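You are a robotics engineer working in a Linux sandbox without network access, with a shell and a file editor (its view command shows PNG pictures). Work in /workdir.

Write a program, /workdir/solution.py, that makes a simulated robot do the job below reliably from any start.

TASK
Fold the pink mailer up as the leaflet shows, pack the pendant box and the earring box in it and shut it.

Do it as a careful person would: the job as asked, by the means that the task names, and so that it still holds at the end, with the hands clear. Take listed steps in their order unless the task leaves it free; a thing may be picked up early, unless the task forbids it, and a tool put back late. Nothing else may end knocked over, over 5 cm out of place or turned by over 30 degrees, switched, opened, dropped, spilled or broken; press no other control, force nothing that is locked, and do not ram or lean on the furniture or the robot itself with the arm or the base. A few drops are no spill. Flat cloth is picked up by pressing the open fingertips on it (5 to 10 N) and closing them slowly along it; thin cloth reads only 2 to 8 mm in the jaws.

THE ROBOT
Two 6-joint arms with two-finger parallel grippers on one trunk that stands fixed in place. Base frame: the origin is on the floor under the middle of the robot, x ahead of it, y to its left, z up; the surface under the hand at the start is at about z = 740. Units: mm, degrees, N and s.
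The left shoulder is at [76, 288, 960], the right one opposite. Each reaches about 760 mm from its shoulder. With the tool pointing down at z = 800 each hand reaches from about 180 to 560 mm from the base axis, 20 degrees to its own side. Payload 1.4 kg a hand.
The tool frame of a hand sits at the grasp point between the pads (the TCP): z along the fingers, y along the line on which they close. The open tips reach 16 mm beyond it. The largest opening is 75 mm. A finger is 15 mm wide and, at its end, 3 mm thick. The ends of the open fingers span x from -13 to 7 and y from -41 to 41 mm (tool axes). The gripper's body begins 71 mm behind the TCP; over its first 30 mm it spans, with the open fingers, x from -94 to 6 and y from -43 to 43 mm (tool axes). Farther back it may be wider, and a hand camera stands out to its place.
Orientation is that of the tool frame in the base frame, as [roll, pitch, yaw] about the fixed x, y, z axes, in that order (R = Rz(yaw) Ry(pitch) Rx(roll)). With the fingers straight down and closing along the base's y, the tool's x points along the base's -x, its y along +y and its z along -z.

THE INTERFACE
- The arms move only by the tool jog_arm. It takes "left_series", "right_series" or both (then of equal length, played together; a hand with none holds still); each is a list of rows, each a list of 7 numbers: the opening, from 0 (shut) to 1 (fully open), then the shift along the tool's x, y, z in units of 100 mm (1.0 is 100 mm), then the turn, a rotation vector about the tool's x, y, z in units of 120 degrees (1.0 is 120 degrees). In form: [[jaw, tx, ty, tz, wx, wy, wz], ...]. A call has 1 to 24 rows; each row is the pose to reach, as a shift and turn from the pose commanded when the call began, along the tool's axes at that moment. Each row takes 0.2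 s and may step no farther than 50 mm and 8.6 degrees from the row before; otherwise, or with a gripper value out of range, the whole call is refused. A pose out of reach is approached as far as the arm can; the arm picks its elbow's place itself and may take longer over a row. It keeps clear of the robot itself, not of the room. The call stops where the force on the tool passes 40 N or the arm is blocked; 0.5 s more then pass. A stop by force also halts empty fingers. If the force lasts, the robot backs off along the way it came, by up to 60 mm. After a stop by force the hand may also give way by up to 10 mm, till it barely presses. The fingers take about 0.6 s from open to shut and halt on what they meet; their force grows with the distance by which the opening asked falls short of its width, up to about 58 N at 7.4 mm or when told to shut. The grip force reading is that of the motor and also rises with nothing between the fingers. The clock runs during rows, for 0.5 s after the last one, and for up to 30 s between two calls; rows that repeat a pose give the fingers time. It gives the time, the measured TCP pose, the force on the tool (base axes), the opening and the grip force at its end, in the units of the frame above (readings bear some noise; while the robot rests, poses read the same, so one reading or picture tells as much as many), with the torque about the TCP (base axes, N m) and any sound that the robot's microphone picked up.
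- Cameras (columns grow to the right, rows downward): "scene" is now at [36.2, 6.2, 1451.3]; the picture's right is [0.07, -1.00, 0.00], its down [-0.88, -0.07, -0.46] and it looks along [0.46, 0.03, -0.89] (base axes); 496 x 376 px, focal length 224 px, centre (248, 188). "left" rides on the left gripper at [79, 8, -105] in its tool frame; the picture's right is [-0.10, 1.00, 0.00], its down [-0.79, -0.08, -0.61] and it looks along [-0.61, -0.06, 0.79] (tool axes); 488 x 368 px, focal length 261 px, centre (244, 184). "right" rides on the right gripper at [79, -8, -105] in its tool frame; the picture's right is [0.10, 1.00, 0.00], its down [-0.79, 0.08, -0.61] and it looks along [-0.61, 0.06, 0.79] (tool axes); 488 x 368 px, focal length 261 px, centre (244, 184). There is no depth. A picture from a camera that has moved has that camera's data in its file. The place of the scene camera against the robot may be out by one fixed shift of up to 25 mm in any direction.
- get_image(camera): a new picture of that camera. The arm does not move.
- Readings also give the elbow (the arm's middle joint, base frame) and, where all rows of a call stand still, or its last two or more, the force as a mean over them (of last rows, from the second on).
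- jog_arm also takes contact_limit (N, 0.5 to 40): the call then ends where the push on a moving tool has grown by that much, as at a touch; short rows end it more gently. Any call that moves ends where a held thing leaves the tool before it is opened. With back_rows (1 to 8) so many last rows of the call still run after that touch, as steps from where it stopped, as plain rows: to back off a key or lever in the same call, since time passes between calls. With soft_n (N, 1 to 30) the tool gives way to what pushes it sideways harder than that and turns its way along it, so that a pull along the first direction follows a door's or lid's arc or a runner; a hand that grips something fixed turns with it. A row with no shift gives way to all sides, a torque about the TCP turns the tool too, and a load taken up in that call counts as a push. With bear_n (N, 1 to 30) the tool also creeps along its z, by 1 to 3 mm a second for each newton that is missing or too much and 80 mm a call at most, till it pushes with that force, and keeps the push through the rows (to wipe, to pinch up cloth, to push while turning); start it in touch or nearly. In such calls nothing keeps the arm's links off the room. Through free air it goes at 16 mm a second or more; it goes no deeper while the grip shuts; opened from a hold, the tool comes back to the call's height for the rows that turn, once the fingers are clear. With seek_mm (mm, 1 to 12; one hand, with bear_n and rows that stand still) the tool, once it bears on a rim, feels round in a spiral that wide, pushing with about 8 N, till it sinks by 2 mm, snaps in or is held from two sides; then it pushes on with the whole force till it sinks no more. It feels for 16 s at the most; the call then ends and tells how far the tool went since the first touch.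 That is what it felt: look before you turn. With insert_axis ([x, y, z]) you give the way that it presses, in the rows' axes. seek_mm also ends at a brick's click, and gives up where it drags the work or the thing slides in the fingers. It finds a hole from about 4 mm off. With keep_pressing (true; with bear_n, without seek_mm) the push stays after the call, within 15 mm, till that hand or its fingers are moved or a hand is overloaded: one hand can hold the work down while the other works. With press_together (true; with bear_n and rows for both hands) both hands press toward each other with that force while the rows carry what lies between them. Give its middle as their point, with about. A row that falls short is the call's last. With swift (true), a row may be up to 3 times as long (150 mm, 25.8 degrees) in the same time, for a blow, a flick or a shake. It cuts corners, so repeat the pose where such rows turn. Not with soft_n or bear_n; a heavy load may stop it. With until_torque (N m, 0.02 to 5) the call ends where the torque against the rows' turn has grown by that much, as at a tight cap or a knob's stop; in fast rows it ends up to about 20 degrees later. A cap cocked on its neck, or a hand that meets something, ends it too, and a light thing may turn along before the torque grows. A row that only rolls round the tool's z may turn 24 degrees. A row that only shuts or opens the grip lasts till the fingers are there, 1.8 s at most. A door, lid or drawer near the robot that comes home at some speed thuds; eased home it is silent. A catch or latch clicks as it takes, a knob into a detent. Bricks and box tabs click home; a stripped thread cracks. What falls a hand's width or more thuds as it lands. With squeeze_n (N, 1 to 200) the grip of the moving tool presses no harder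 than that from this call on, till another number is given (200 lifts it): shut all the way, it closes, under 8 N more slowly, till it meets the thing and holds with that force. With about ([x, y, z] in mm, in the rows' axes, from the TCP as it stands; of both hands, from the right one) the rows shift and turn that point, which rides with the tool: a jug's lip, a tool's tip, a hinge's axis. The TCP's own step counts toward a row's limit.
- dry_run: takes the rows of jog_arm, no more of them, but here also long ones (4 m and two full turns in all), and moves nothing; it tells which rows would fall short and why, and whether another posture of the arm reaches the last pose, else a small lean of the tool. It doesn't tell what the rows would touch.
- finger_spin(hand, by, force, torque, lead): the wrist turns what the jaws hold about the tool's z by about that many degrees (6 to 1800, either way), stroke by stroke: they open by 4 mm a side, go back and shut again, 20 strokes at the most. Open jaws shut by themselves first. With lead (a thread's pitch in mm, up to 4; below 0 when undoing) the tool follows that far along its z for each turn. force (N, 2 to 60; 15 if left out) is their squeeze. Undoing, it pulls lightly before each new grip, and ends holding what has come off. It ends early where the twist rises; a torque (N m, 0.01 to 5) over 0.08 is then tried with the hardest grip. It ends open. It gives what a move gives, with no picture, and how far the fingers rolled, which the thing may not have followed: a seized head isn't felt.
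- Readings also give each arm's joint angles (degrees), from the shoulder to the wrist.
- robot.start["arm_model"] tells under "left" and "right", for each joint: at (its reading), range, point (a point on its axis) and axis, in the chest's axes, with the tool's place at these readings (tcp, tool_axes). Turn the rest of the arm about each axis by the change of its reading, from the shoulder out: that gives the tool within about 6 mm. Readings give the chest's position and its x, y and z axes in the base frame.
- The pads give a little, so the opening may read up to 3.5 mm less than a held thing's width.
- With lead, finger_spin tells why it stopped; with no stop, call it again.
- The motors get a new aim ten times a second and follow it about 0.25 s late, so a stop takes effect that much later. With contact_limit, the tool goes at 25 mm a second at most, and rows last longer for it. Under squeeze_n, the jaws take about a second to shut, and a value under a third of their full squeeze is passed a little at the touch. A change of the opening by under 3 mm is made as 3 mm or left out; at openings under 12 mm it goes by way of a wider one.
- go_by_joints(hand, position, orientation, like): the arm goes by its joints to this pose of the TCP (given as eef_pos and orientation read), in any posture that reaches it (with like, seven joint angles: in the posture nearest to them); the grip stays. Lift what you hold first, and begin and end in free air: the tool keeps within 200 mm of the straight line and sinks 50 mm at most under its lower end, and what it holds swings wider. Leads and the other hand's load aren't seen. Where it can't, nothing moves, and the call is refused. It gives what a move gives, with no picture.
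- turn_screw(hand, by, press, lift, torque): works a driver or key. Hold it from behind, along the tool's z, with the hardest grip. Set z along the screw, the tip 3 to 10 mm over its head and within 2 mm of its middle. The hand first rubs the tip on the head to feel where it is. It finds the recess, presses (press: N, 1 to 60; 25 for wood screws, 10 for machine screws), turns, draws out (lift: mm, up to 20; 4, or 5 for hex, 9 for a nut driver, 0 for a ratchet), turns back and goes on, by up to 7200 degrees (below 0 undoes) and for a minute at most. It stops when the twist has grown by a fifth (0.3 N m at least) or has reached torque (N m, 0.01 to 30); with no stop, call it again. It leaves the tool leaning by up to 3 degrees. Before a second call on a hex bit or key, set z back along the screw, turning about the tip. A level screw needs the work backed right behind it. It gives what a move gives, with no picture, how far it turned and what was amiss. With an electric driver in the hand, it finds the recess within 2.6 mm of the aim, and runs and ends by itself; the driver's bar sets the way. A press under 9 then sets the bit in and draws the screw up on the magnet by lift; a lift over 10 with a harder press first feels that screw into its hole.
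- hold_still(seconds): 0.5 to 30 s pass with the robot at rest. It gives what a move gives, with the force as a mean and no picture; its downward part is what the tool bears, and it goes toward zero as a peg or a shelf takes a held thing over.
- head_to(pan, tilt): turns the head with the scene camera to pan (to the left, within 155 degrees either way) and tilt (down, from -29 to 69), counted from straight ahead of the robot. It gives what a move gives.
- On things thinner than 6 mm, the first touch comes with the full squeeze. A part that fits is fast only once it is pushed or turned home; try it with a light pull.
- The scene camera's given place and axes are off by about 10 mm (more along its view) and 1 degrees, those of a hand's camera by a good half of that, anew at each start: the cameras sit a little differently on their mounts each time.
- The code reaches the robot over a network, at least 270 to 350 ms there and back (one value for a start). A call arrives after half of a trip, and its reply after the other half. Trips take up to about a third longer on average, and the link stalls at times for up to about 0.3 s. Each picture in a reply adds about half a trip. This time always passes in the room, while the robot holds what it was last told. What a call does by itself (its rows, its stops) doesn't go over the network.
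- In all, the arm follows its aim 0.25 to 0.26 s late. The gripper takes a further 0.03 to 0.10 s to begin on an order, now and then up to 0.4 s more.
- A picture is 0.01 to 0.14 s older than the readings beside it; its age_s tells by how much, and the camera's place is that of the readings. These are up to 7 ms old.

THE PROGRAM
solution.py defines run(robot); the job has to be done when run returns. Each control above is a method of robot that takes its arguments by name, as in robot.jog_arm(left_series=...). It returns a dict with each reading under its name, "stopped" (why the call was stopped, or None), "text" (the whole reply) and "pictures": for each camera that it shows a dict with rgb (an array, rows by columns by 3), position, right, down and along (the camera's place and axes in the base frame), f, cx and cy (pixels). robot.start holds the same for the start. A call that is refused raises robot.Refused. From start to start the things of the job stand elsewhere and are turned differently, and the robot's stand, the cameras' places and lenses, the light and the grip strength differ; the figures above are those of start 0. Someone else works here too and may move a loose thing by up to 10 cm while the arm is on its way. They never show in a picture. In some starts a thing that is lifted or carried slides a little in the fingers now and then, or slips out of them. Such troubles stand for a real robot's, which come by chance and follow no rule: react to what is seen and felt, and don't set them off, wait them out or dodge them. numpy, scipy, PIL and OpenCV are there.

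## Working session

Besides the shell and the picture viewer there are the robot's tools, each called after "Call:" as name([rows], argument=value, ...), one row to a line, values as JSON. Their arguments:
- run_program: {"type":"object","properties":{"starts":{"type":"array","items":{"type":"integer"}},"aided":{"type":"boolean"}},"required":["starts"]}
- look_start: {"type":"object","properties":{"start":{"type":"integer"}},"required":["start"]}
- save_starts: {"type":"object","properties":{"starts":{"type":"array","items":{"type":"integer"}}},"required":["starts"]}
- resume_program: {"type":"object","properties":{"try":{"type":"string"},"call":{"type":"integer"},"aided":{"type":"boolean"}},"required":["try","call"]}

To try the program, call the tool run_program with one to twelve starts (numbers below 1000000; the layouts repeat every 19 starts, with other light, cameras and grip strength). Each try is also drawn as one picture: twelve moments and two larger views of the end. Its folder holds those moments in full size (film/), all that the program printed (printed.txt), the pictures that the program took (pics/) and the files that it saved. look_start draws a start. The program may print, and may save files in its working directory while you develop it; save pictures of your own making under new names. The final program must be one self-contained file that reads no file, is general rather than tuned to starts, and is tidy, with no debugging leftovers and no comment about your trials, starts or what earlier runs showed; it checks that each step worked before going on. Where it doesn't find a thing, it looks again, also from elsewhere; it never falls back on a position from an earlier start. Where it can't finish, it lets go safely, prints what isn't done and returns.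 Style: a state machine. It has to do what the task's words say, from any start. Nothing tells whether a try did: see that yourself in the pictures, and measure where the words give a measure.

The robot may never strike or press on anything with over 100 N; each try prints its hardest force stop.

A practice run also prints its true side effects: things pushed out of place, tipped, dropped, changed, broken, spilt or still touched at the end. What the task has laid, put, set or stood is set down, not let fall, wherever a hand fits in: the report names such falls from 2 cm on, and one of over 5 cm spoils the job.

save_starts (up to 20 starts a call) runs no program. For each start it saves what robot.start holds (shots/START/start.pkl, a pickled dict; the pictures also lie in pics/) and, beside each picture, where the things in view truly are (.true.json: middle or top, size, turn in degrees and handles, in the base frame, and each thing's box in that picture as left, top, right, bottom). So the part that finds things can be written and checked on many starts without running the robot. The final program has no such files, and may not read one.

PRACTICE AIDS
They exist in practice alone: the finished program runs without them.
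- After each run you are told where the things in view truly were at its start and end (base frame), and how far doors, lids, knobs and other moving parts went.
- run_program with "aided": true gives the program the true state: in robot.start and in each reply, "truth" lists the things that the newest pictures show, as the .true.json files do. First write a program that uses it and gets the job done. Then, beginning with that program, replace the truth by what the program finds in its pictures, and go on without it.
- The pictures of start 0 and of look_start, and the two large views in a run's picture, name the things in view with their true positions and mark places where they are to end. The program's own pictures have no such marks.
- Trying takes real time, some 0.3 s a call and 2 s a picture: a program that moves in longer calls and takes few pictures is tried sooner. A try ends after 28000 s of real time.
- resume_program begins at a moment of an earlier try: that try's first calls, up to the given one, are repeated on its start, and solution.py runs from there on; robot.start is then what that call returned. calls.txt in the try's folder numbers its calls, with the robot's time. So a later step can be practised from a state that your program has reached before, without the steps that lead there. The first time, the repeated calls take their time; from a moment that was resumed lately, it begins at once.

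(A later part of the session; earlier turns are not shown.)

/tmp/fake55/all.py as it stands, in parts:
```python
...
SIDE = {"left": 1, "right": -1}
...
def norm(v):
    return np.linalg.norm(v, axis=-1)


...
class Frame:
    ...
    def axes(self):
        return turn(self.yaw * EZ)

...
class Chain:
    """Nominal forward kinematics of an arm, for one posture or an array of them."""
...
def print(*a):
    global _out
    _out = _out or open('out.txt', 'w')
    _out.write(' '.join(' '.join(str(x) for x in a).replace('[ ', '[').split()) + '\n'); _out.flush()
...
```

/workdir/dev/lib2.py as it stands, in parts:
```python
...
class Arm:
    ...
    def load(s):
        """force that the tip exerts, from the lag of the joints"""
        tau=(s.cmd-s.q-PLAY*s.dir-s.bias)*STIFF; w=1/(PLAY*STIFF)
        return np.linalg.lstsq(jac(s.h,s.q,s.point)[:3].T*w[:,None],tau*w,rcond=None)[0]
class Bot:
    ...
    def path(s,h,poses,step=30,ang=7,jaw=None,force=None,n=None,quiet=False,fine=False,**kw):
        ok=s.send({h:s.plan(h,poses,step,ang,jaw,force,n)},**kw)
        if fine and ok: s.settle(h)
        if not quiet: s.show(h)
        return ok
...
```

Call:
run_program(starts=[202,201,204], aided=true)

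```text
start 202: the program ran to its end; ended at 211 s after 72 calls; force stops 0; side effects: none; picture: runs/138_start202/film.png
truly, at the start (base frame, mm): pink mailer middle [290.0, 248.0, 741.0], turned -66.0 degrees; pendant box middle [371.0, -163.0, 757.0], turned -172.0 degrees; pink mailer inside top [293.0, 249.0, 743.0], turned -66.0 degrees; earring box middle [357.0, -59.0, 757.0], turned -172.0 degrees; pink mailer back wall middle [368.0, 282.0, 741.0], turned to -0.0 degrees (shut 90.0, open 0.0); pink mailer front wall middle [212.0, 213.0, 741.0], turned to 0.0 degrees (shut 90.0, open 0.0); pink mailer right outer wall middle [338.0, 138.0, 741.0], turned to -0.0 degrees (shut 90.0, open 0.0); pink mailer right back ear middle [410.0, 182.0, 741.0], turned to 0.0 degrees (shut 90.0, open 0.0); pink mailer left outer wall middle [242.0, 358.0, 741.0], turned to -0.0 degrees (shut 90.0, open 0.0); pink mailer left back ear middle [323.0, 381.0, 741.0], turned to 0.0 degrees (shut 90.0, open 0.0); pink mailer right front ear middle [256.0, 114.0, 741.0], turned to -0.0 degrees (shut 90.0, open 0.0); pink mailer right wall top middle [352.0, 106.0, 741.0], turned to 0.0 degrees (shut 90.0, open 0.0); pink mailer lid middle [445.0, 315.0, 741.0], turned to -0.0 degrees (shut 90.0, open 0.0); pink mailer left wall top middle [228.0, 390.0, 741.0], turned to 0.0 degrees (shut 90.0, open 0.0); pink mailer right lid wing middle [485.0, 224.0, 741.0], turned to 0.0 degrees (shut 90.0, open 0.0); pink mailer right inner wall middle [365.0, 74.0, 741.0], turned to 0.0 degrees (shut 90.0, open 0.0)
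truly, at the end (base frame, mm): pink mailer middle [290.0, 248.0, 741.0], turned -66.0 degrees; pendant box middle [371.0, -163.0, 757.0], turned -172.0 degrees; pink mailer inside top [293.0, 249.0, 743.0], turned -66.0 degrees; earring box middle [357.0, -59.0, 757.0], turned -172.0 degrees; pink mailer front wall middle [212.0, 213.0, 741.0], turned to 0.0 degrees (shut 90.0, open 0.0); pink mailer left outer wall middle [242.0, 358.0, 741.0], turned to -0.0 degrees (shut 90.0, open 0.0); pink mailer left front ear middle [169.0, 314.0, 741.0], turned to -0.0 degrees (shut 90.0, open 0.0); pink mailer back wall middle [368.0, 282.0, 741.0], turned to -0.0 degrees (shut 90.0, open 0.0); pink mailer left wall top middle [228.0, 390.0, 741.0], turned to 0.0 degrees (shut 90.0, open 0.0); pink mailer left back ear middle [323.0, 381.0, 741.0], turned to 0.0 degrees (shut 90.0, open 0.0); pink mailer right outer wall middle [338.0, 138.0, 741.0], turned to -0.0 degrees (shut 90.0, open 0.0); pink mailer right front ear middle [256.0, 114.0, 741.0], turned to -0.0 degrees (shut 90.0, open 0.0); pink mailer left inner wall middle [214.0, 421.0, 741.0], turned to 0.0 degrees (shut 90.0, open 0.0); pink mailer right back ear middle [410.0, 182.0, 741.0], turned to 0.0 degrees (shut 90.0, open 0.0); pink mailer right wall top middle [352.0, 106.0, 741.0], turned to 0.0 degrees (shut 90.0, open 0.0); pink mailer lid middle [445.0, 315.0, 741.0], turned to -0.0 degrees (shut 90.0, open 0.0)
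truly, parts that move: pink mailer back wall turns from 90 (shut) to 0 (open) degrees: -0 at the start, -0 to -0 on the way, -0 at the end; pink mailer front wall turns from 90 (shut) to 0 (open) degrees: 0 at the start, 0 to 0 on the way, 0 at the end; pink mailer right outer wall turns from 90 (shut) to 0 (open) degrees: -0 at the start, -0 to -0 on the way, -0 at the end; pink mailer right back ear turns from 90 (shut) to 0 (open) degrees: 0 at the start, 0 to 0 on the way, 0 at the end; pink mailer left outer wall turns from 90 (shut) to 0 (open) degrees: -0 at the start, -0 to -0 on the way, -0 at the end; pink mailer left back ear turns from 90 (shut) to 0 (open) degrees: 0 at the start, 0 to 0 on the way, 0 at the end; pink mailer right front ear turns from 90 (shut) to 0 (open) degrees: -0 at the start, -0 to -0 on the way, -0 at the end; pink mailer right wall top turns from 90 (shut) to 0 (open) degrees: 0 at the start, 0 to 0 on the way, 0 at the end

start 201: the program ran to its end; ended at 439 s after 170 calls; force stops 0; side effects: none; picture: runs/138_start201/film.png
truly, at the start (base frame, mm): pink mailer middle [300.0, 146.0, 741.0], turned -86.0 degrees; pendant box middle [386.0, -269.0, 757.0], turned 70.0 degrees; pink mailer inside top [304.0, 146.0, 743.0], turned -86.0 degrees; earring box middle [485.0, -305.0, 757.0], turned 70.0 degrees; pink mailer front wall middle [215.0, 139.0, 741.0], turned to 0.0 degrees (shut 90.0, open 0.0); pink mailer right front ear middle [225.0, 31.0, 741.0], turned to -0.0 degrees (shut 90.0, open 0.0); pink mailer right outer wall middle [310.0, 26.0, 741.0], turned to -0.0 degrees (shut 90.0, open 0.0); pink mailer right wall top middle [312.0, -9.0, 741.0], turned to 0.0 degrees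 (shut 90.0, open 0.0); pink mailer left front ear middle [208.0, 248.0, 741.0], turned to -0.0 degrees (shut 90.0, open 0.0); pink mailer back wall middle [386.0, 152.0, 741.0], turned to -0.0 degrees (shut 90.0, open 0.0); pink mailer right inner wall middle [315.0, -43.0, 741.0], turned to 0.0 degrees (shut 90.0, open 0.0); pink mailer right back ear middle [393.0, 44.0, 741.0], turned to 0.0 degrees (shut 90.0, open 0.0); pink mailer left outer wall middle [291.0, 265.0, 741.0], turned to -0.0 degrees (shut 90.0, open 0.0); pink mailer left wall top middle [288.0, 300.0, 741.0], turned to 0.0 degrees (shut 90.0, open 0.0); pink mailer left back ear middle [376.0, 261.0, 741.0], turned to 0.0 degrees (shut 90.0, open 0.0); order board middle [433.0, -286.0, 744.0], turned 70.0 degrees
truly, at the end (base frame, mm): pink mailer middle [375.0, 201.0, 741.0], turned -89.0 degrees; pendant box middle [386.0, -269.0, 757.0], turned 70.0 degrees; pink mailer inside top [379.0, 201.0, 743.0], turned -89.0 degrees; earring box middle [485.0, -305.0, 757.0], turned 70.0 degrees; pink mailer right front ear middle [293.0, 91.0, 744.0], turned to 6.8 degrees (shut 90.0, open 0.0); pink mailer right outer wall middle [377.0, 81.0, 742.0], turned to 0.0 degrees (shut 90.0, open 0.0); pink mailer right wall top middle [377.0, 46.0, 742.0], turned to 0.0 degrees (shut 90.0, open 0.0); pink mailer right inner wall middle [378.0, 12.0, 742.0], turned to -0.0 degrees (shut 90.0, open 0.0); pink mailer front wall middle [290.0, 200.0, 742.0], turned to -0.0 degrees (shut 90.0, open 0.0); pink mailer right back ear middle [445.0, 93.0, 768.0], turned to -0.9 degrees (shut 90.0, open 0.0); pink mailer right lid wing middle [485.0, 102.0, 843.0], turned to 0.0 degrees (shut 90.0, open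 0.0); pink mailer back wall middle [444.0, 202.0, 769.0], turned to 61.7 degrees (shut 90.0, open 0.0); pink mailer lid middle [484.0, 203.0, 843.0], turned to 0.1 degrees (shut 90.0, open 0.0); pink mailer tuck flap middle [521.0, 203.0, 914.0], turned to 0.2 degrees (shut 90.0, open 0.0); order board middle [433.0, -286.0, 744.0], turned 70.0 degrees; pink mailer left front ear middle [289.0, 308.0, 742.0], turned to 0.2 degrees (shut 90.0, open 0.0)
truly, parts that move: pink mailer front wall turns from 90 (shut) to 0 (open) degrees: 0 at the start, 0 to 0.1 on the way, -0 at the end; pink mailer right front ear turns from 90 (shut) to 0 (open) degrees: -0 at the start, -0 to 7.5 on the way, 6.8 at the end; pink mailer right outer wall turns from 90 (shut) to 0 (open) degrees: -0 at the start, -0.8 to 0.1 on the way, 0 at the end; pink mailer right wall top turns from 90 (shut) to 0 (open) degrees: 0 at the start, -0.6 to 0 on the way, 0 at the end; pink mailer left front ear turns from 90 (shut) to 0 (open) degrees: -0 at the start, -0 to 0.2 on the way, 0.2 at the end; pink mailer back wall turns from 90 (shut) to 0 (open) degrees: -0 at the start, -0.1 to 138.5 on the way, 61.7 at the end; pink mailer right inner wall turns from 90 (shut) to 0 (open) degrees: 0 at the start, 0 to 0.8 on the way, -0 at the end; pink mailer right back ear turns from 90 (shut) to 0 (open) degrees: 0 at the start, -3.9 to 0 on the way, -0.9 at the end

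start 204: the program ran to its end; ended at 490 s after 182 calls; force stops 0; side effects: none; picture: runs/138_start204/film.png
truly, at the start (base frame, mm): pink mailer middle [287.0, 137.0, 741.0], turned -75.0 degrees; pendant box middle [486.0, -256.0, 757.0], turned -97.0 degrees; pink mailer inside top [291.0, 138.0, 743.0], turned -75.0 degrees; earring box middle [382.0, -243.0, 757.0], turned -97.0 degrees; pink mailer back wall middle [370.0, 160.0, 741.0], turned to -0.0 degrees (shut 90.0, open 0.0); pink mailer lid middle [451.0, 182.0, 741.0], turned to -0.0 degrees (shut 90.0, open 0.0); pink mailer left back ear middle [340.0, 264.0, 741.0], turned to 0.0 degrees (shut 90.0, open 0.0); pink mailer right back ear middle [396.0, 54.0, 741.0], turned to 0.0 degrees (shut 90.0, open 0.0); pink mailer left lid wing middle [425.0, 278.0, 741.0], turned to 0.0 degrees (shut 90.0, open 0.0); pink mailer left outer wall middle [256.0, 253.0, 741.0], turned to -0.0 degrees (shut 90.0, open 0.0); pink mailer right lid wing middle [477.0, 85.0, 741.0], turned to 0.0 degrees (shut 90.0, open 0.0); pink mailer right outer wall middle [318.0, 22.0, 741.0], turned to -0.0 degrees (shut 90.0, open 0.0); pink mailer front wall middle [205.0, 115.0, 741.0], turned to 0.0 degrees (shut 90.0, open 0.0); pink mailer left wall top middle [247.0, 287.0, 741.0], turned to 0.0 degrees (shut 90.0, open 0.0); pink mailer tuck flap middle [528.0, 202.0, 741.0], turned to -0.0 degrees (shut 90.0, open 0.0); pink mailer right wall top middle [327.0, -12.0, 741.0], turned to 0.0 degrees (shut 90.0, open 0.0)
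truly, at the end (base frame, mm): pink mailer middle [396.0, 192.0, 742.0], turned -92.0 degrees; pendant box middle [486.0, -256.0, 757.0], turned -97.0 degrees; pink mailer inside top [400.0, 192.0, 743.0], turned -92.0 degrees; earring box middle [382.0, -243.0, 757.0], turned -97.0 degrees; pink mailer front wall middle [311.0, 195.0, 742.0], turned to -0.0 degrees (shut 90.0, open 0.0); pink mailer right front ear middle [309.0, 87.0, 748.0], turned to 15.8 degrees (shut 90.0, open 0.0); pink mailer left front ear middle [315.0, 303.0, 742.0], turned to 0.2 degrees (shut 90.0, open 0.0); pink mailer back wall middle [465.0, 190.0, 769.0], turned to 61.5 degrees (shut 90.0, open 0.0); pink mailer left outer wall middle [400.0, 312.0, 742.0], turned to 0.1 degrees (shut 90.0, open 0.0); pink mailer right outer wall middle [393.0, 72.0, 742.0], turned to 0.1 degrees (shut 90.0, open 0.0); pink mailer lid middle [505.0, 189.0, 843.0], turned to 0.1 degrees (shut 90.0, open 0.0); pink mailer left wall top middle [401.0, 347.0, 742.0], turned to 0.1 degrees (shut 90.0, open 0.0); pink mailer right back ear middle [462.0, 82.0, 768.0], turned to -0.7 degrees (shut 90.0, open 0.0); pink mailer left lid wing middle [501.0, 288.0, 847.0], turned to 21.5 degrees (shut 90.0, open 0.0); pink mailer right wall top middle [392.0, 37.0, 742.0], turned to -0.0 degrees (shut 90.0, open 0.0); pink mailer right lid wing middle [502.0, 89.0, 843.0], turned to 0.1 degrees (shut 90.0, open 0.0)
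truly, parts that move: pink mailer back wall turns from 90 (shut) to 0 (open) degrees: -0 at the start, -0.1 to 138.8 on the way, 61.5 at the end; pink mailer lid turns from 90 (shut) to 0 (open) degrees: -0 at the start, -0.7 to 7.4 on the way, 0.1 at the end; pink mailer left back ear turns from 90 (shut) to 0 (open) degrees: 0 at the start, -4.2 to 0.3 on the way, -0.7 at the end; pink mailer right back ear turns from 90 (shut) to 0 (open) degrees: 0 at the start, -4.2 to 0.4 on the way, -0.7 at the end; pink mailer left lid wing turns from 90 (shut) to 0 (open) degrees: 0 at the start, 0 to 42.4 on the way, 21.5 at the end; pink mailer left outer wall turns from 90 (shut) to 0 (open) degrees: -0 at the start, -0 to 0.5 on the way, 0.1 at the end; pink mailer right lid wing turns from 90 (shut) to 0 (open) degrees: 0 at the start, 0 to 0.1 on the way, 0.1 at the end; pink mailer right outer wall turns from 90 (shut) to 0 (open) degrees: -0 at the start, -0.7 to 0.1 on the way, 0.1 at the end
```

```bash
cd /workdir && head -20 runs/138_start202/out.txt | cut -c1-300; echo; grep -h -A1 "TEXT.*robot's body" runs/*/out.txt | grep -v '^--' | cut -c1-260 | tail -24; sed -n 1,200p runs/137_start201/calls.txt | tail -60 | tr '\n' ';'
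```

```text
1 survey the table [call 0 t 0 cpu 0]
TEXT 34 ["left hand out of reach, approached as far as the arm can: row 17 (row 17: the arm would meet the robot's body; short by 5.0 mm and 5.0 degrees)"]
left q [ 4. -24. 0. 144. 38. 84. 10.] from [ 9. 7. 131. 33. 99. 83.] to [ 4. -26. 145. 38. 83. 5.] at [265.4, 259.9, 895.1] F [-0.2, -0.2, 0.4] rows 17
!! ['prepare', 'prepare', 'calibrate', 'swing', 'jog']
Could not survey the table: the left hand fell short of its aim.
2 survey the table [call 34 t 103 cpu 14]
resync l [0.7 -0.3 -0.7 0.2 -0.1 -1.6]
TEXT 46 ["left hand out of reach, approached as far as the arm can: row 18 (row 18: the arm would meet the robot's body; short by 5.0 mm and 6.0 degrees)"]
left q [ 4. -26. 0. 145. 37. 88. 16.] from [11. -29. 147. 35. 97. 95.] to [ 0. -25. 145. 37. 83. -27.] at [263.7, 267.0, 894.2] F [-3.9, 0.8, -2.0] rows 24
!! ['prepare', 'prepare', 'calibrate', 'swing', 'jog']
Could not survey the table: the left hand fell short of its aim.
3 survey the table [call 46 t 138 cpu 25]
TEXT 59 ["left hand out of reach, approached as far as the arm can: row 18 (row 18: the arm would meet the robot's body; short by 4.0 mm and 4.0 degrees)"]
left q [ 4. -27. 0. 144. 38. 88. 15.] from [10. -29. 146. 37. 97. 94.] to [ 0. -25. 144. 39. 83. -27.] at [263.7, 268.7, 898.9] F [-0.4, -0.6, -0.1] rows 24
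!! ['prepare', 'prepare', 'calibrate', 'swing', 'jog']
Could not survey the table: the left hand fell short of its aim.
4 survey the table [call 60 t 177 cpu 36]
TEXT 72 ["left hand out of reach, approached as far as the arm can: row 19 (row 19: the arm would meet the robot's body; short by 6.0 mm and 7.0 degrees)"]
left q [ 4. -26. 0. 144. 38. 88. 12.] from [11. -29. 146. 36. 97. 95.] to [ 1. -25. 143. 38. 83. -26.] at [265.0, 269.3, 898.2] F [-0.9, -0.2, 0.0] rows 24
!! ['prepare', 'prepare', 'calibrate', 'swing', 'jog']

TEXT 371 ["left hand out of reach, approached as far as the arm can: row 7 (row 7: the arm would meet the robot's body; short by 13.0 mm and 2.0 degrees)"]
left q [22. 21. 0. 141. -10. 100. 20.] from [22. 18. 141. -8. 100. 20.] to [23. 26. 145. 1. 98. 21.] at [359.6, 192.4, 757.2] F [3.1, -0.3, 11.2] rows 16
TEXT 372 ["left hand out of reach, approached as far as the arm can: row 1 (row 1: the arm would meet the robot's body; short by 4.0 mm and 0.0 degrees)"]
left q [22. 21. 0. 141. -10. 100. 20.] from [22. 21. 141. -10. 100. 20.] to [23. 22. 142. -10. 101. 21.] at [359.6, 192.4, 757.2] F [3.1, -0.9, 10.4] rows 2
TEXT 374 ["left hand out of reach, approached as far as the arm can: row 1 (row 1: the arm would meet the robot's body; short by 5.0 mm and 1.0 degrees)"]
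left q [22. 21. 0. 142. -10. 100. 20.] from [22. 21. 141. -10. 100. 20.] to [23. 22. 142. -10. 101. 21.] at [359.4, 192.4, 757.1] F [2.7, -0.3, 12.9] rows 2
TEXT 376 ["left hand out of reach, approached as far as the arm can: row 1 (row 1: the arm would meet the robot's body; short by 5.0 mm and 1.0 degrees)"]
left q [22. 21. 0. 142. -10. 100. 20.] from [22. 21. 141. -10. 100. 20.] to [23. 22. 142. -10. 101. 21.] at [359.2, 192.4, 757.1] F [2.3, 0.3, 13.0] rows 2
TEXT 382 ["left hand out of reach, approached as far as the arm can: row 1 (row 1: the arm would meet the robot's body; short by 5.0 mm and 1.0 degrees)"]
left q [22. 21. 0. 142. -10. 100. 21.] from [22. 21. 141. -9. 100. 21.] to [23. 22. 142. -10. 101. 21.] at [358.7, 192.4, 757.1] F [1.5, 0.0, 13.0] rows 2
TEXT 386 ["left hand out of reach, approached as far as the arm can: row 8 (row 8: the arm would meet the robot's body; short by 5.0 mm and 1.0 degrees)"]
left q [21. 23. 0. 139. -4. 102. 18.] from [22. 21. 139. -3. 102. 19.] to [22. 28. 142. 3. 99. 19.] at [353.9, 207.3, 751.2] F [-0.5, 0.8, 19.8] rows 16
TEXT 31 ["left hand out of reach, approached as far as the arm can: row 14 (row 14: the arm would meet the robot's body; short by 3.0 mm and 8.0 degrees)"]
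left q [-8. -24. 0. 145. 44. 76. 19.] from [-39. -1. 138. 49. 54. 49.] to [ 6. -34. 148. 41. 84. 7.] at [239.9, 268.0, 892.6] F [1.1, 1.1, 0.9] rows 18
TEXT 17 ["left hand out of reach, approached as far as the arm can: row 16 (row 16: the arm would meet the robot's body; short by 3.0 mm and 4.0 degrees)"]
left q [29. -24. 0. 145. 36. 81. -5.] from [29. -22. 144. 37. 78. -74.] to [30. -24. 145. 35. 84. 46.] at [231.9, 179.1, 890.1] F [1.6, -0.3, 0.6] rows 24
TEXT 34 ["left hand out of reach, approached as far as the arm can: row 17 (row 17: the arm would meet the robot's body; short by 5.0 mm and 5.0 degrees)"]
left q [ 4. -24. 0. 144. 38. 84. 10.] from [ 9. 7. 131. 33. 99. 83.] to [ 4. -26. 145. 38. 83. 5.] at [265.4, 259.9, 895.1] F [-0.2, -0.2, 0.4] rows 17
TEXT 46 ["left hand out of reach, approached as far as the arm can: row 18 (row 18: the arm would meet the robot's body; short by 5.0 mm and 6.0 degrees)"]
left q [ 4. -26. 0. 145. 37. 88. 16.] from [11. -29. 147. 35. 97. 95.] to [ 0. -25. 145. 37. 83. -27.] at [263.7, 267.0, 894.2] F [-3.9, 0.8, -2.0] rows 24
TEXT 59 ["left hand out of reach, approached as far as the arm can: row 18 (row 18: the arm would meet the robot's body; short by 4.0 mm and 4.0 degrees)"]
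left q [ 4. -27. 0. 144. 38. 88. 15.] from [10. -29. 146. 37. 97. 94.] to [ 0. -25. 144. 39. 83. -27.] at [263.7, 268.7, 898.9] F [-0.4, -0.6, -0.1] rows 24
TEXT 72 ["left hand out of reach, approached as far as the arm can: row 19 (row 19: the arm would meet the robot's body; short by 6.0 mm and 7.0 degrees)"]
left q [ 4. -26. 0. 144. 38. 88. 12.] from [11. -29. 146. 36. 97. 95.] to [ 1. -25. 143. 38. 83. -26.] at [265.0, 269.3, 898.2] F [-0.9, -0.2, 0.0] rows 24
141 378.4 s jog_arm;142 382.2 s jog_arm;143 385.8 s jog_arm;144 389.1 s jog_arm;145 389.4 s get_image;146 391.6 s jog_arm;147 394.3 s jog_arm;148 399.2 s jog_arm;149 400.6 s jog_arm;150 402.1 s jog_arm;151 405.3 s jog_arm;152 408.7 s jog_arm;153 411.9 s jog_arm;154 412.2 s get_image;155 416.3 s jog_arm;156 416.6 s get_image;157 422.6 s jog_arm;158 425.9 s jog_arm;159 426.1 s get_image;160 427.7 s jog_arm;161 428.8 s jog_arm;162 430.8 s jog_arm;163 432.4 s jog_arm;164 438.3 s jog_arm;165 439.9 s jog_arm;166 442.7 s jog_arm;167 444.4 s jog_arm;168 445.7 s jog_arm;169 446.9 s jog_arm;170 449.2 s jog_arm;171 449.6 s get_image;172 454.0 s jog_arm;173 454.3 s get_image;174 458.1 s jog_arm;175 458.4 s get_image;176 464.4 s jog_arm;177 471.2 s jog_arm;178 471.5 s get_image;179 472.9 s jog_arm;180 473.9 s jog_arm;181 475.9 s jog_arm;182 480.1 s jog_arm;183 480.4 s get_image;184 481.8 s jog_arm;185 482.9 s jog_arm;186 484.0 s jog_arm;187 485.1 s jog_arm;188 486.1 s jog_arm;189 487.8 s jog_arm;190 489.0 s jog_arm;191 490.0 s jog_arm;192 493.8 s jog_arm;193 495.6 s jog_arm;194 501.3 s jog_arm;195 504.2 s jog_arm;196 506.9 s jog_arm;197 512.2 s jog_arm;198 512.5 s get_image;199 515.4 s jog_arm;200 515.7 s get_image;
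```

```bash
cd /workdir && cat src/[a-y]_*.py > /tmp/lib.py && cat > /tmp/t1.py <<'E'
import sys; sys.path.insert(0,'/tmp')
from lib import *
import glob,pickle
np.set_printoptions(precision=0,suppress=True,linewidth=200)
for q in ([-8,-24,145,44,76,19],[29,-24,145,36,81,-5],[4,-24,144,38,84,10],[4,-26,145,37,88,16],[4,-27,144,38,88,15],[4,-26,144,38,88,12]):
    c=Chain('left',np.array(q,float)); cam=c.tcp+c.axes@[81,0,-108]
    up=(c.elbow-c.shoulder)/264; d=cam-c.shoulder
    print(cam, 'to root',norm(cam-c.root).round(), 'horiz',norm((cam-c.root)[:2]).round(), 'to upper arm', norm(d-up*max(d@up,0)).round(), 'along',(d@up).round())
rows=[]
for f in glob.glob('runs/13[3-6]*/log.pkl'):
    for n,cam,p,arms,tr,m in pickle.load(open(f,'rb')):
        if cam in SIDE:
            q=arms[cam][0]; c=Chain(cam,q); pos=c.tcp+c.axes@[81,0,-108]; rows.append([norm(pos-c.root),norm((pos-c.root)[:2]),pos[2],*q])
rows=np.array(rows); print(len(rows)); print(rows[rows[:,0].argsort()[:14]]); print(np.percentile(rows[:,0],[1,2,5,10]))
E
python3 /tmp/t1.py
```

```text
[137. 257. 979.] to root 91.0 horiz 89.0 to upper arm 76.0 along -3.0
[140. 257. 955.] to root 91.0 horiz 91.0 to upper arm 71.0 along -33.0
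[147. 266. 964.] to root 94.0 horiz 93.0 to upper arm 75.0 along -24.0
[148. 257. 962.] to root 98.0 horiz 98.0 to upper arm 80.0 along -29.0
[149. 259. 968.] to root 98.0 horiz 98.0 to upper arm 80.0 along -26.0
[148. 266. 966.] to root 95.0 horiz 95.0 to upper arm 76.0 along -26.0
3463
[[105. 105. 965. -18. -22. 141.  46.  70. -31.]
 [121. 121. 967.  16. -14. 137.  39.  74. -11.]
 [128. 127. 978. -17. -12. 134.  41.  62.  -7.]
 [129. 128. 973. -16. -14. 135.  40.  64. -11.]
 [130. 129. 976. -16. -12. 133.  42.  63. -11.]
 [131. 130. 975. -16. -14. 134.  40.  61. -11.]
 [133. 132. 974. -15. -13. 134.  39.  64.  -9.]
 [136. 135. 974. -15. -15. 134.  38.  63. -10.]
 [136. 135. 975. -16. -13. 134.  39.  60. -10.]
 [136. 135. 972. -16. -13. 134.  38.  62. -10.]
 [136. 136. 970. -15. -15. 135.  36.  61. -11.]
 [136. 135. 973. -16. -14. 134.  37.  60.  -9.]
 [136. 135. 977. -16. -13. 134.  38.  62.  -6.]
 [137. 136. 978. -15. -14. 134.  38.  62.  -6.]]
[153. 182. 207. 231.]
```

```bash
cd /workdir && grep -B6 -A10 "TEXT 102" runs/134_start60/out.txt | cut -c1-260; sed -n 95,106p runs/134_start60/calls.txt | tr '\n' ';'; echo; grep -n "headroom" src/*.py; cat src/g_strokes.py | sed -n 1,153p
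```

```text
plan l cost [0] lean 11 to 90 cam 180
plan r cost [0] lean 11 to -90 cam 180
look 0.000/64 at [315. 194. -1.] off [0.4 -1. -0.3]
3 hook the left lid wing [call 91 t 258 cpu 25]
plan l cost [1 2] lean 28 to -90 cam 180
grip l 69.4
TEXT 102 stopped in row 4 (left hand): the force on the tool passed its limit a []
left q [11. 65. 0. 56. 64. 113. 13.] from [3. 61. 64. 55. 92. 5.] to [13. 73. 57. 58. 112. 19.] at [499.3, 270.1, 771.2] F [4.7, -0.7, 0.1] rows 4
!! ['hook', 'move', 'move', 'jog']
Could not hook the left lid wing: an arm stopped: stopped in row 4 (left hand): the force on the tool passed its limit at 40 N (the readings are from after the stop); the commanded pose is now the measured one.
relocate 0.006/85 at [316. 195. -1.] off [2.7 3.8 1.1]
resync l [0.4 0.6 -2.2 2.4 0.7 -0.4]
look 0.000/41 0.000/36 at [315. 191. -3.] off [2.3 0.4 -0.1] lw=9
4 lift the back wall [call 110 t 292 cpu 26]
plan l cost [0 0 0 0 0 0 0 0 0 0 0] lean 62 to 120 cam -175
plan r cost [11] lean 12 to -160 cam -75
pin at [-15. -45.]
95 263.7 s jog_arm;96 264.8 s jog_arm;97 266.8 s jog_arm;98 268.4 s jog_arm;99 274.3 s jog_arm;100 275.9 s jog_arm;101 278.7 s jog_arm;102 280.5 s jog_arm;103 281.8 s jog_arm;104 283.0 s jog_arm;105 285.2 s jog_arm;106 285.6 s get_image;
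src/b_arm.py:216:    def headroom(self, postures, opening):
src/e_motion.py:209:        room = [*arm.clearance(postures, jaw, obstacles), *arm.headroom(postures, jaw)]
src/g_strokes.py:47:                 lacking(arm.headroom(postures, jaw)[1], 20),
src/g_strokes.py:93:            cost += (back / 8) ** 2 + lacking(arm.headroom(postures, 0)[0], 4) + 1e3 * (joint_margin(postures) < 3)
# ---------------------------------------------------------------- planning strokes

FINGER = 3.0    # thickness of a fingertip
ELASTIC = 13.0  # a crease springs back fully from this angle
MOST_COST = 150


def lacking(have, need):
    """Cost of having less room than is wanted."""
    return 10 * (np.maximum(need - have, 0) / need) ** 2 + 20 * np.maximum(-have, 0) / need


def standing(mailer, but=()):
    """The card that stands clear of the table."""
    card = mailer.outline([name for name in PANELS if name not in but] + ["base"])
    return card[card[:, 2] > TABLE + 2 * CARD]


@dataclass
class Mark:
    """One moment of a stroke: how the mailer stands, where the fingertip is and how it pushes."""
    mailer: Mailer
    place: np.ndarray
    way: np.ndarray
    force: float = 0.0
    gap: float = 0.0  # how far the fingers keep from the card

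    def ahead(self, gap=10):
        return replace(self, place=self.place - gap * self.way, force=0, gap=gap)


class Strokes(Watch):
    """Chooses how to hold a hand so that only its fingertips touch the card, and pushes panels over."""

    def postures(self, hand, places, axes, points):
        tips = places - np.einsum("...ij,...j->...i", axes, np.asarray(points, float))
        return self.arms[hand].posture(self.mailer.world(tips), self.mailer.axes @ axes)

    def cost(self, hand, postures, jaw, force, mailer, touched, others=None):
        """How cramped each posture is, among the card, the other things, and the balls `others` or the other arm."""
        arm, other, chain = self.arms[hand], self.arms[OTHER[hand]], Chain(hand, postures)
        others = other.outline(other.q, other.jaw) if others is None else others
        push = chain.torques(chain.tcp + chain.axes @ TIP, force @ self.mailer.axes.T)
        commands, untouched = postures + (1 / STIFFNESS + FLEX) * push, standing(mailer, touched)
        around = np.concatenate([ROBOT_BODY, *self.things.values()])
        terms = [3 * lacking(np.minimum(joint_margin(postures), joint_margin(commands) + 5), 16),
                 lacking(arm.headroom(postures, jaw)[1], 20),
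                 lacking(np.min(arm.clearance(postures, jaw, around), 0), 30),
                 lacking(np.min(arm.clearance(postures, jaw, others), 0) - 25, 40),
                 lacking(arm.clearance(postures, jaw, mailer.outline())[1], 26)]
        if len(untouched):
            terms.append(lacking(arm.clearance(postures, jaw, untouched)[0], 14))
        if np.any(force):
            terms.append(3 * lacking(arm.clearance(commands, jaw, ROBOT_BODY).min(0) + 10, 20))
            terms.append(5 * (norm(Chain(hand, commands).tcp - chain.tcp) / MOST_LEAD) ** 4)
        return sum(terms)

    def best(self, hand, options, touched=(), others=None, bias=0):
        """Of several lists of aims, the one that leaves the most room."""
        costs = np.zeros((len(options), len(options[0])))
        for k, aims in enumerate(zip(*options)):
            places, axes, points, jaws, forces = (np.array([getattr(aim, key) for aim in aims], float)
                                                  for key in ("place", "axes", "point", "jaw", "force"))
            postures = self.postures(hand, places, axes, points)
            able = (joint_margin(postures) > 3) & np.isfinite(costs).all(1)
            costs[~able, k] = np.inf
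            if able.any():
                costs[able, k] = self.cost(hand, postures[able], jaws.max(), forces[able],
                                           self.mailer.folded(aims[0].folds), touched, others)
        chosen = np.argmin(costs.sum(1) + bias)
        self.accept(hand, costs[chosen])
        return options[chosen]

    def accept(self, hand, costs):
        if max(costs) > MOST_COST:
            raise Trouble(f"the {hand} hand has no room for its stroke")

    def plan(self, hand, marks, touched):
        """Aims with which the shut fingers push the touched panels through the marks, the hand never ahead of them."""
        arm, steps = self.arms[hand], []
        for mark in marks:
            points = corner(POSES, mark.way)
            able = joint_margin(self.postures(hand, mark.place, POSES, points)) > 4
            if not able.any():
                raise Trouble(f"the {hand} hand cannot reach the {touched[0]}")
            axes, points = POSES[able], points[able]
            back, pushed = np.full(able.sum(), 40.0), mark.mailer.outline(touched)
            for _ in range(7):
                postures = self.postures(hand, mark.place - back[:, None] * mark.way, axes, points)
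                back = np.clip(back - arm.clearance(postures, 0, pushed)[0] + .7 * mark.gap, 0, 40)
            postures = self.postures(hand, mark.place - back[:, None] * mark.way, axes, points)
            cost = self.cost(hand, postures, 0, mark.force * mark.way, mark.mailer, touched)
            cost += (back / 8) ** 2 + lacking(arm.headroom(postures, 0)[0], 4) + 1e3 * (joint_margin(postures) < 3)
            card, way = mark.mailer.outline(riders(touched[0]))[::2], np.r_[self.mailer.axes @ mark.way, 0]
            cost += 2 * lacking(arm.clearance(postures, 0, np.r_[card + 30 * way, card + 60 * way])[1], 12)
            kept = np.argsort(cost)[:500]
            steps.append([values[kept] for values in (cost, postures, axes, points, back)])
        total, links = steps[0][0], []
        for before, after in zip(steps, steps[1:]):
            change = after[1][:, None] - before[1]
            ways = total + dot(change, change) / 300
            links.append(ways.argmin(1))
            total = ways.min(1) + after[0]
        chosen = [total.argmin()]
        for link in links[::-1]:
            chosen.insert(0, link[chosen[0]])
        self.accept(hand, [step[0][k] for step, k in zip(steps, chosen)])
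        return [Aim(mark.place - back[k] * mark.way, axes[k], 0, mark.force * mark.way, points[k])
                for mark, (_, _, axes, points, back), k in zip(marks, steps, chosen)]

    def swept(self, hand, aims):
        return np.concatenate([self.arms[hand].outline(self.posture(hand, aim), aim.jaw) for aim in aims])

    def mark_on(self, name, angle, point, moment=0, way=1, folds=None):
        """The mark for folding a crease further (`way` 1) or back (-1) to an angle, by a point of the flat blank."""
        mailer = self.mailer.folded({**(folds or {}), name: angle})
        axes, shift = mailer.frames[name]
        radius = (vec(*point, 0) - PANELS[name].hinge) @ PANELS[name].outward
        bent = np.clip(way * (angle - self.mailer.folds[name]) / ELASTIC, 0, 1)
        return Mark(mailer, shift + axes @ vec(*point, CARD * (way < 0)), way * axes[:, 2], bent * moment / radius)

    def riding(self, aim, name, before, after):
        """Where an aim that rides on a panel comes to when the folds change."""
        (a, p), (b, q) = (self.mailer.folded(folds).frames[name] for folds in (before, after))
        return replace(aim, place=b @ a.T @ (aim.place - p) + q, axes=b @ a.T @ aim.axes, folds=after)

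    def carried(self, aim, goal):
        """Where an aim that rides with the mailer comes to when the mailer goes to `goal`."""
        spin = self.mailer.axes.T @ goal.axes
        place = self.mailer.local(goal.world(aim.place))
        return replace(aim, place=place, axes=spin @ aim.axes, force=spin @ aim.force)

    def approach(self, hand, *aims, within=2.0):
        """Travels to the first aim, checks from there where the mailer is, and comes to rest at the last."""
        self.travel(hand, aims[0])
        self.glance(hand)
        self.move(**{hand: aims[-1:]})
        self.settle(hand, within)

    def push(self, hand, marks, touched, rest):
        """Pushes a panel through the marks, and lets it spring back. At the mark `rest` it has left the fingers.

        Gives how far the fingers stayed short of the last mark.
        """
        aims = self.plan(hand, marks, touched)
        self.approach(hand, aims[0], within=2.5)
        self.move(step=7, **{hand: aims[1:]})
        lag = (aims[-1].place - self.where(hand, aims[-1].point)) @ marks[-1].way
        back = aims[-2:rest:-1] + [aims[rest].moved(-max(8 - marks[rest].gap, 0) * marks[rest].way)]
        self.move(step=14, **{hand: [aim.slack() for aim in back]})
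        return lag
```

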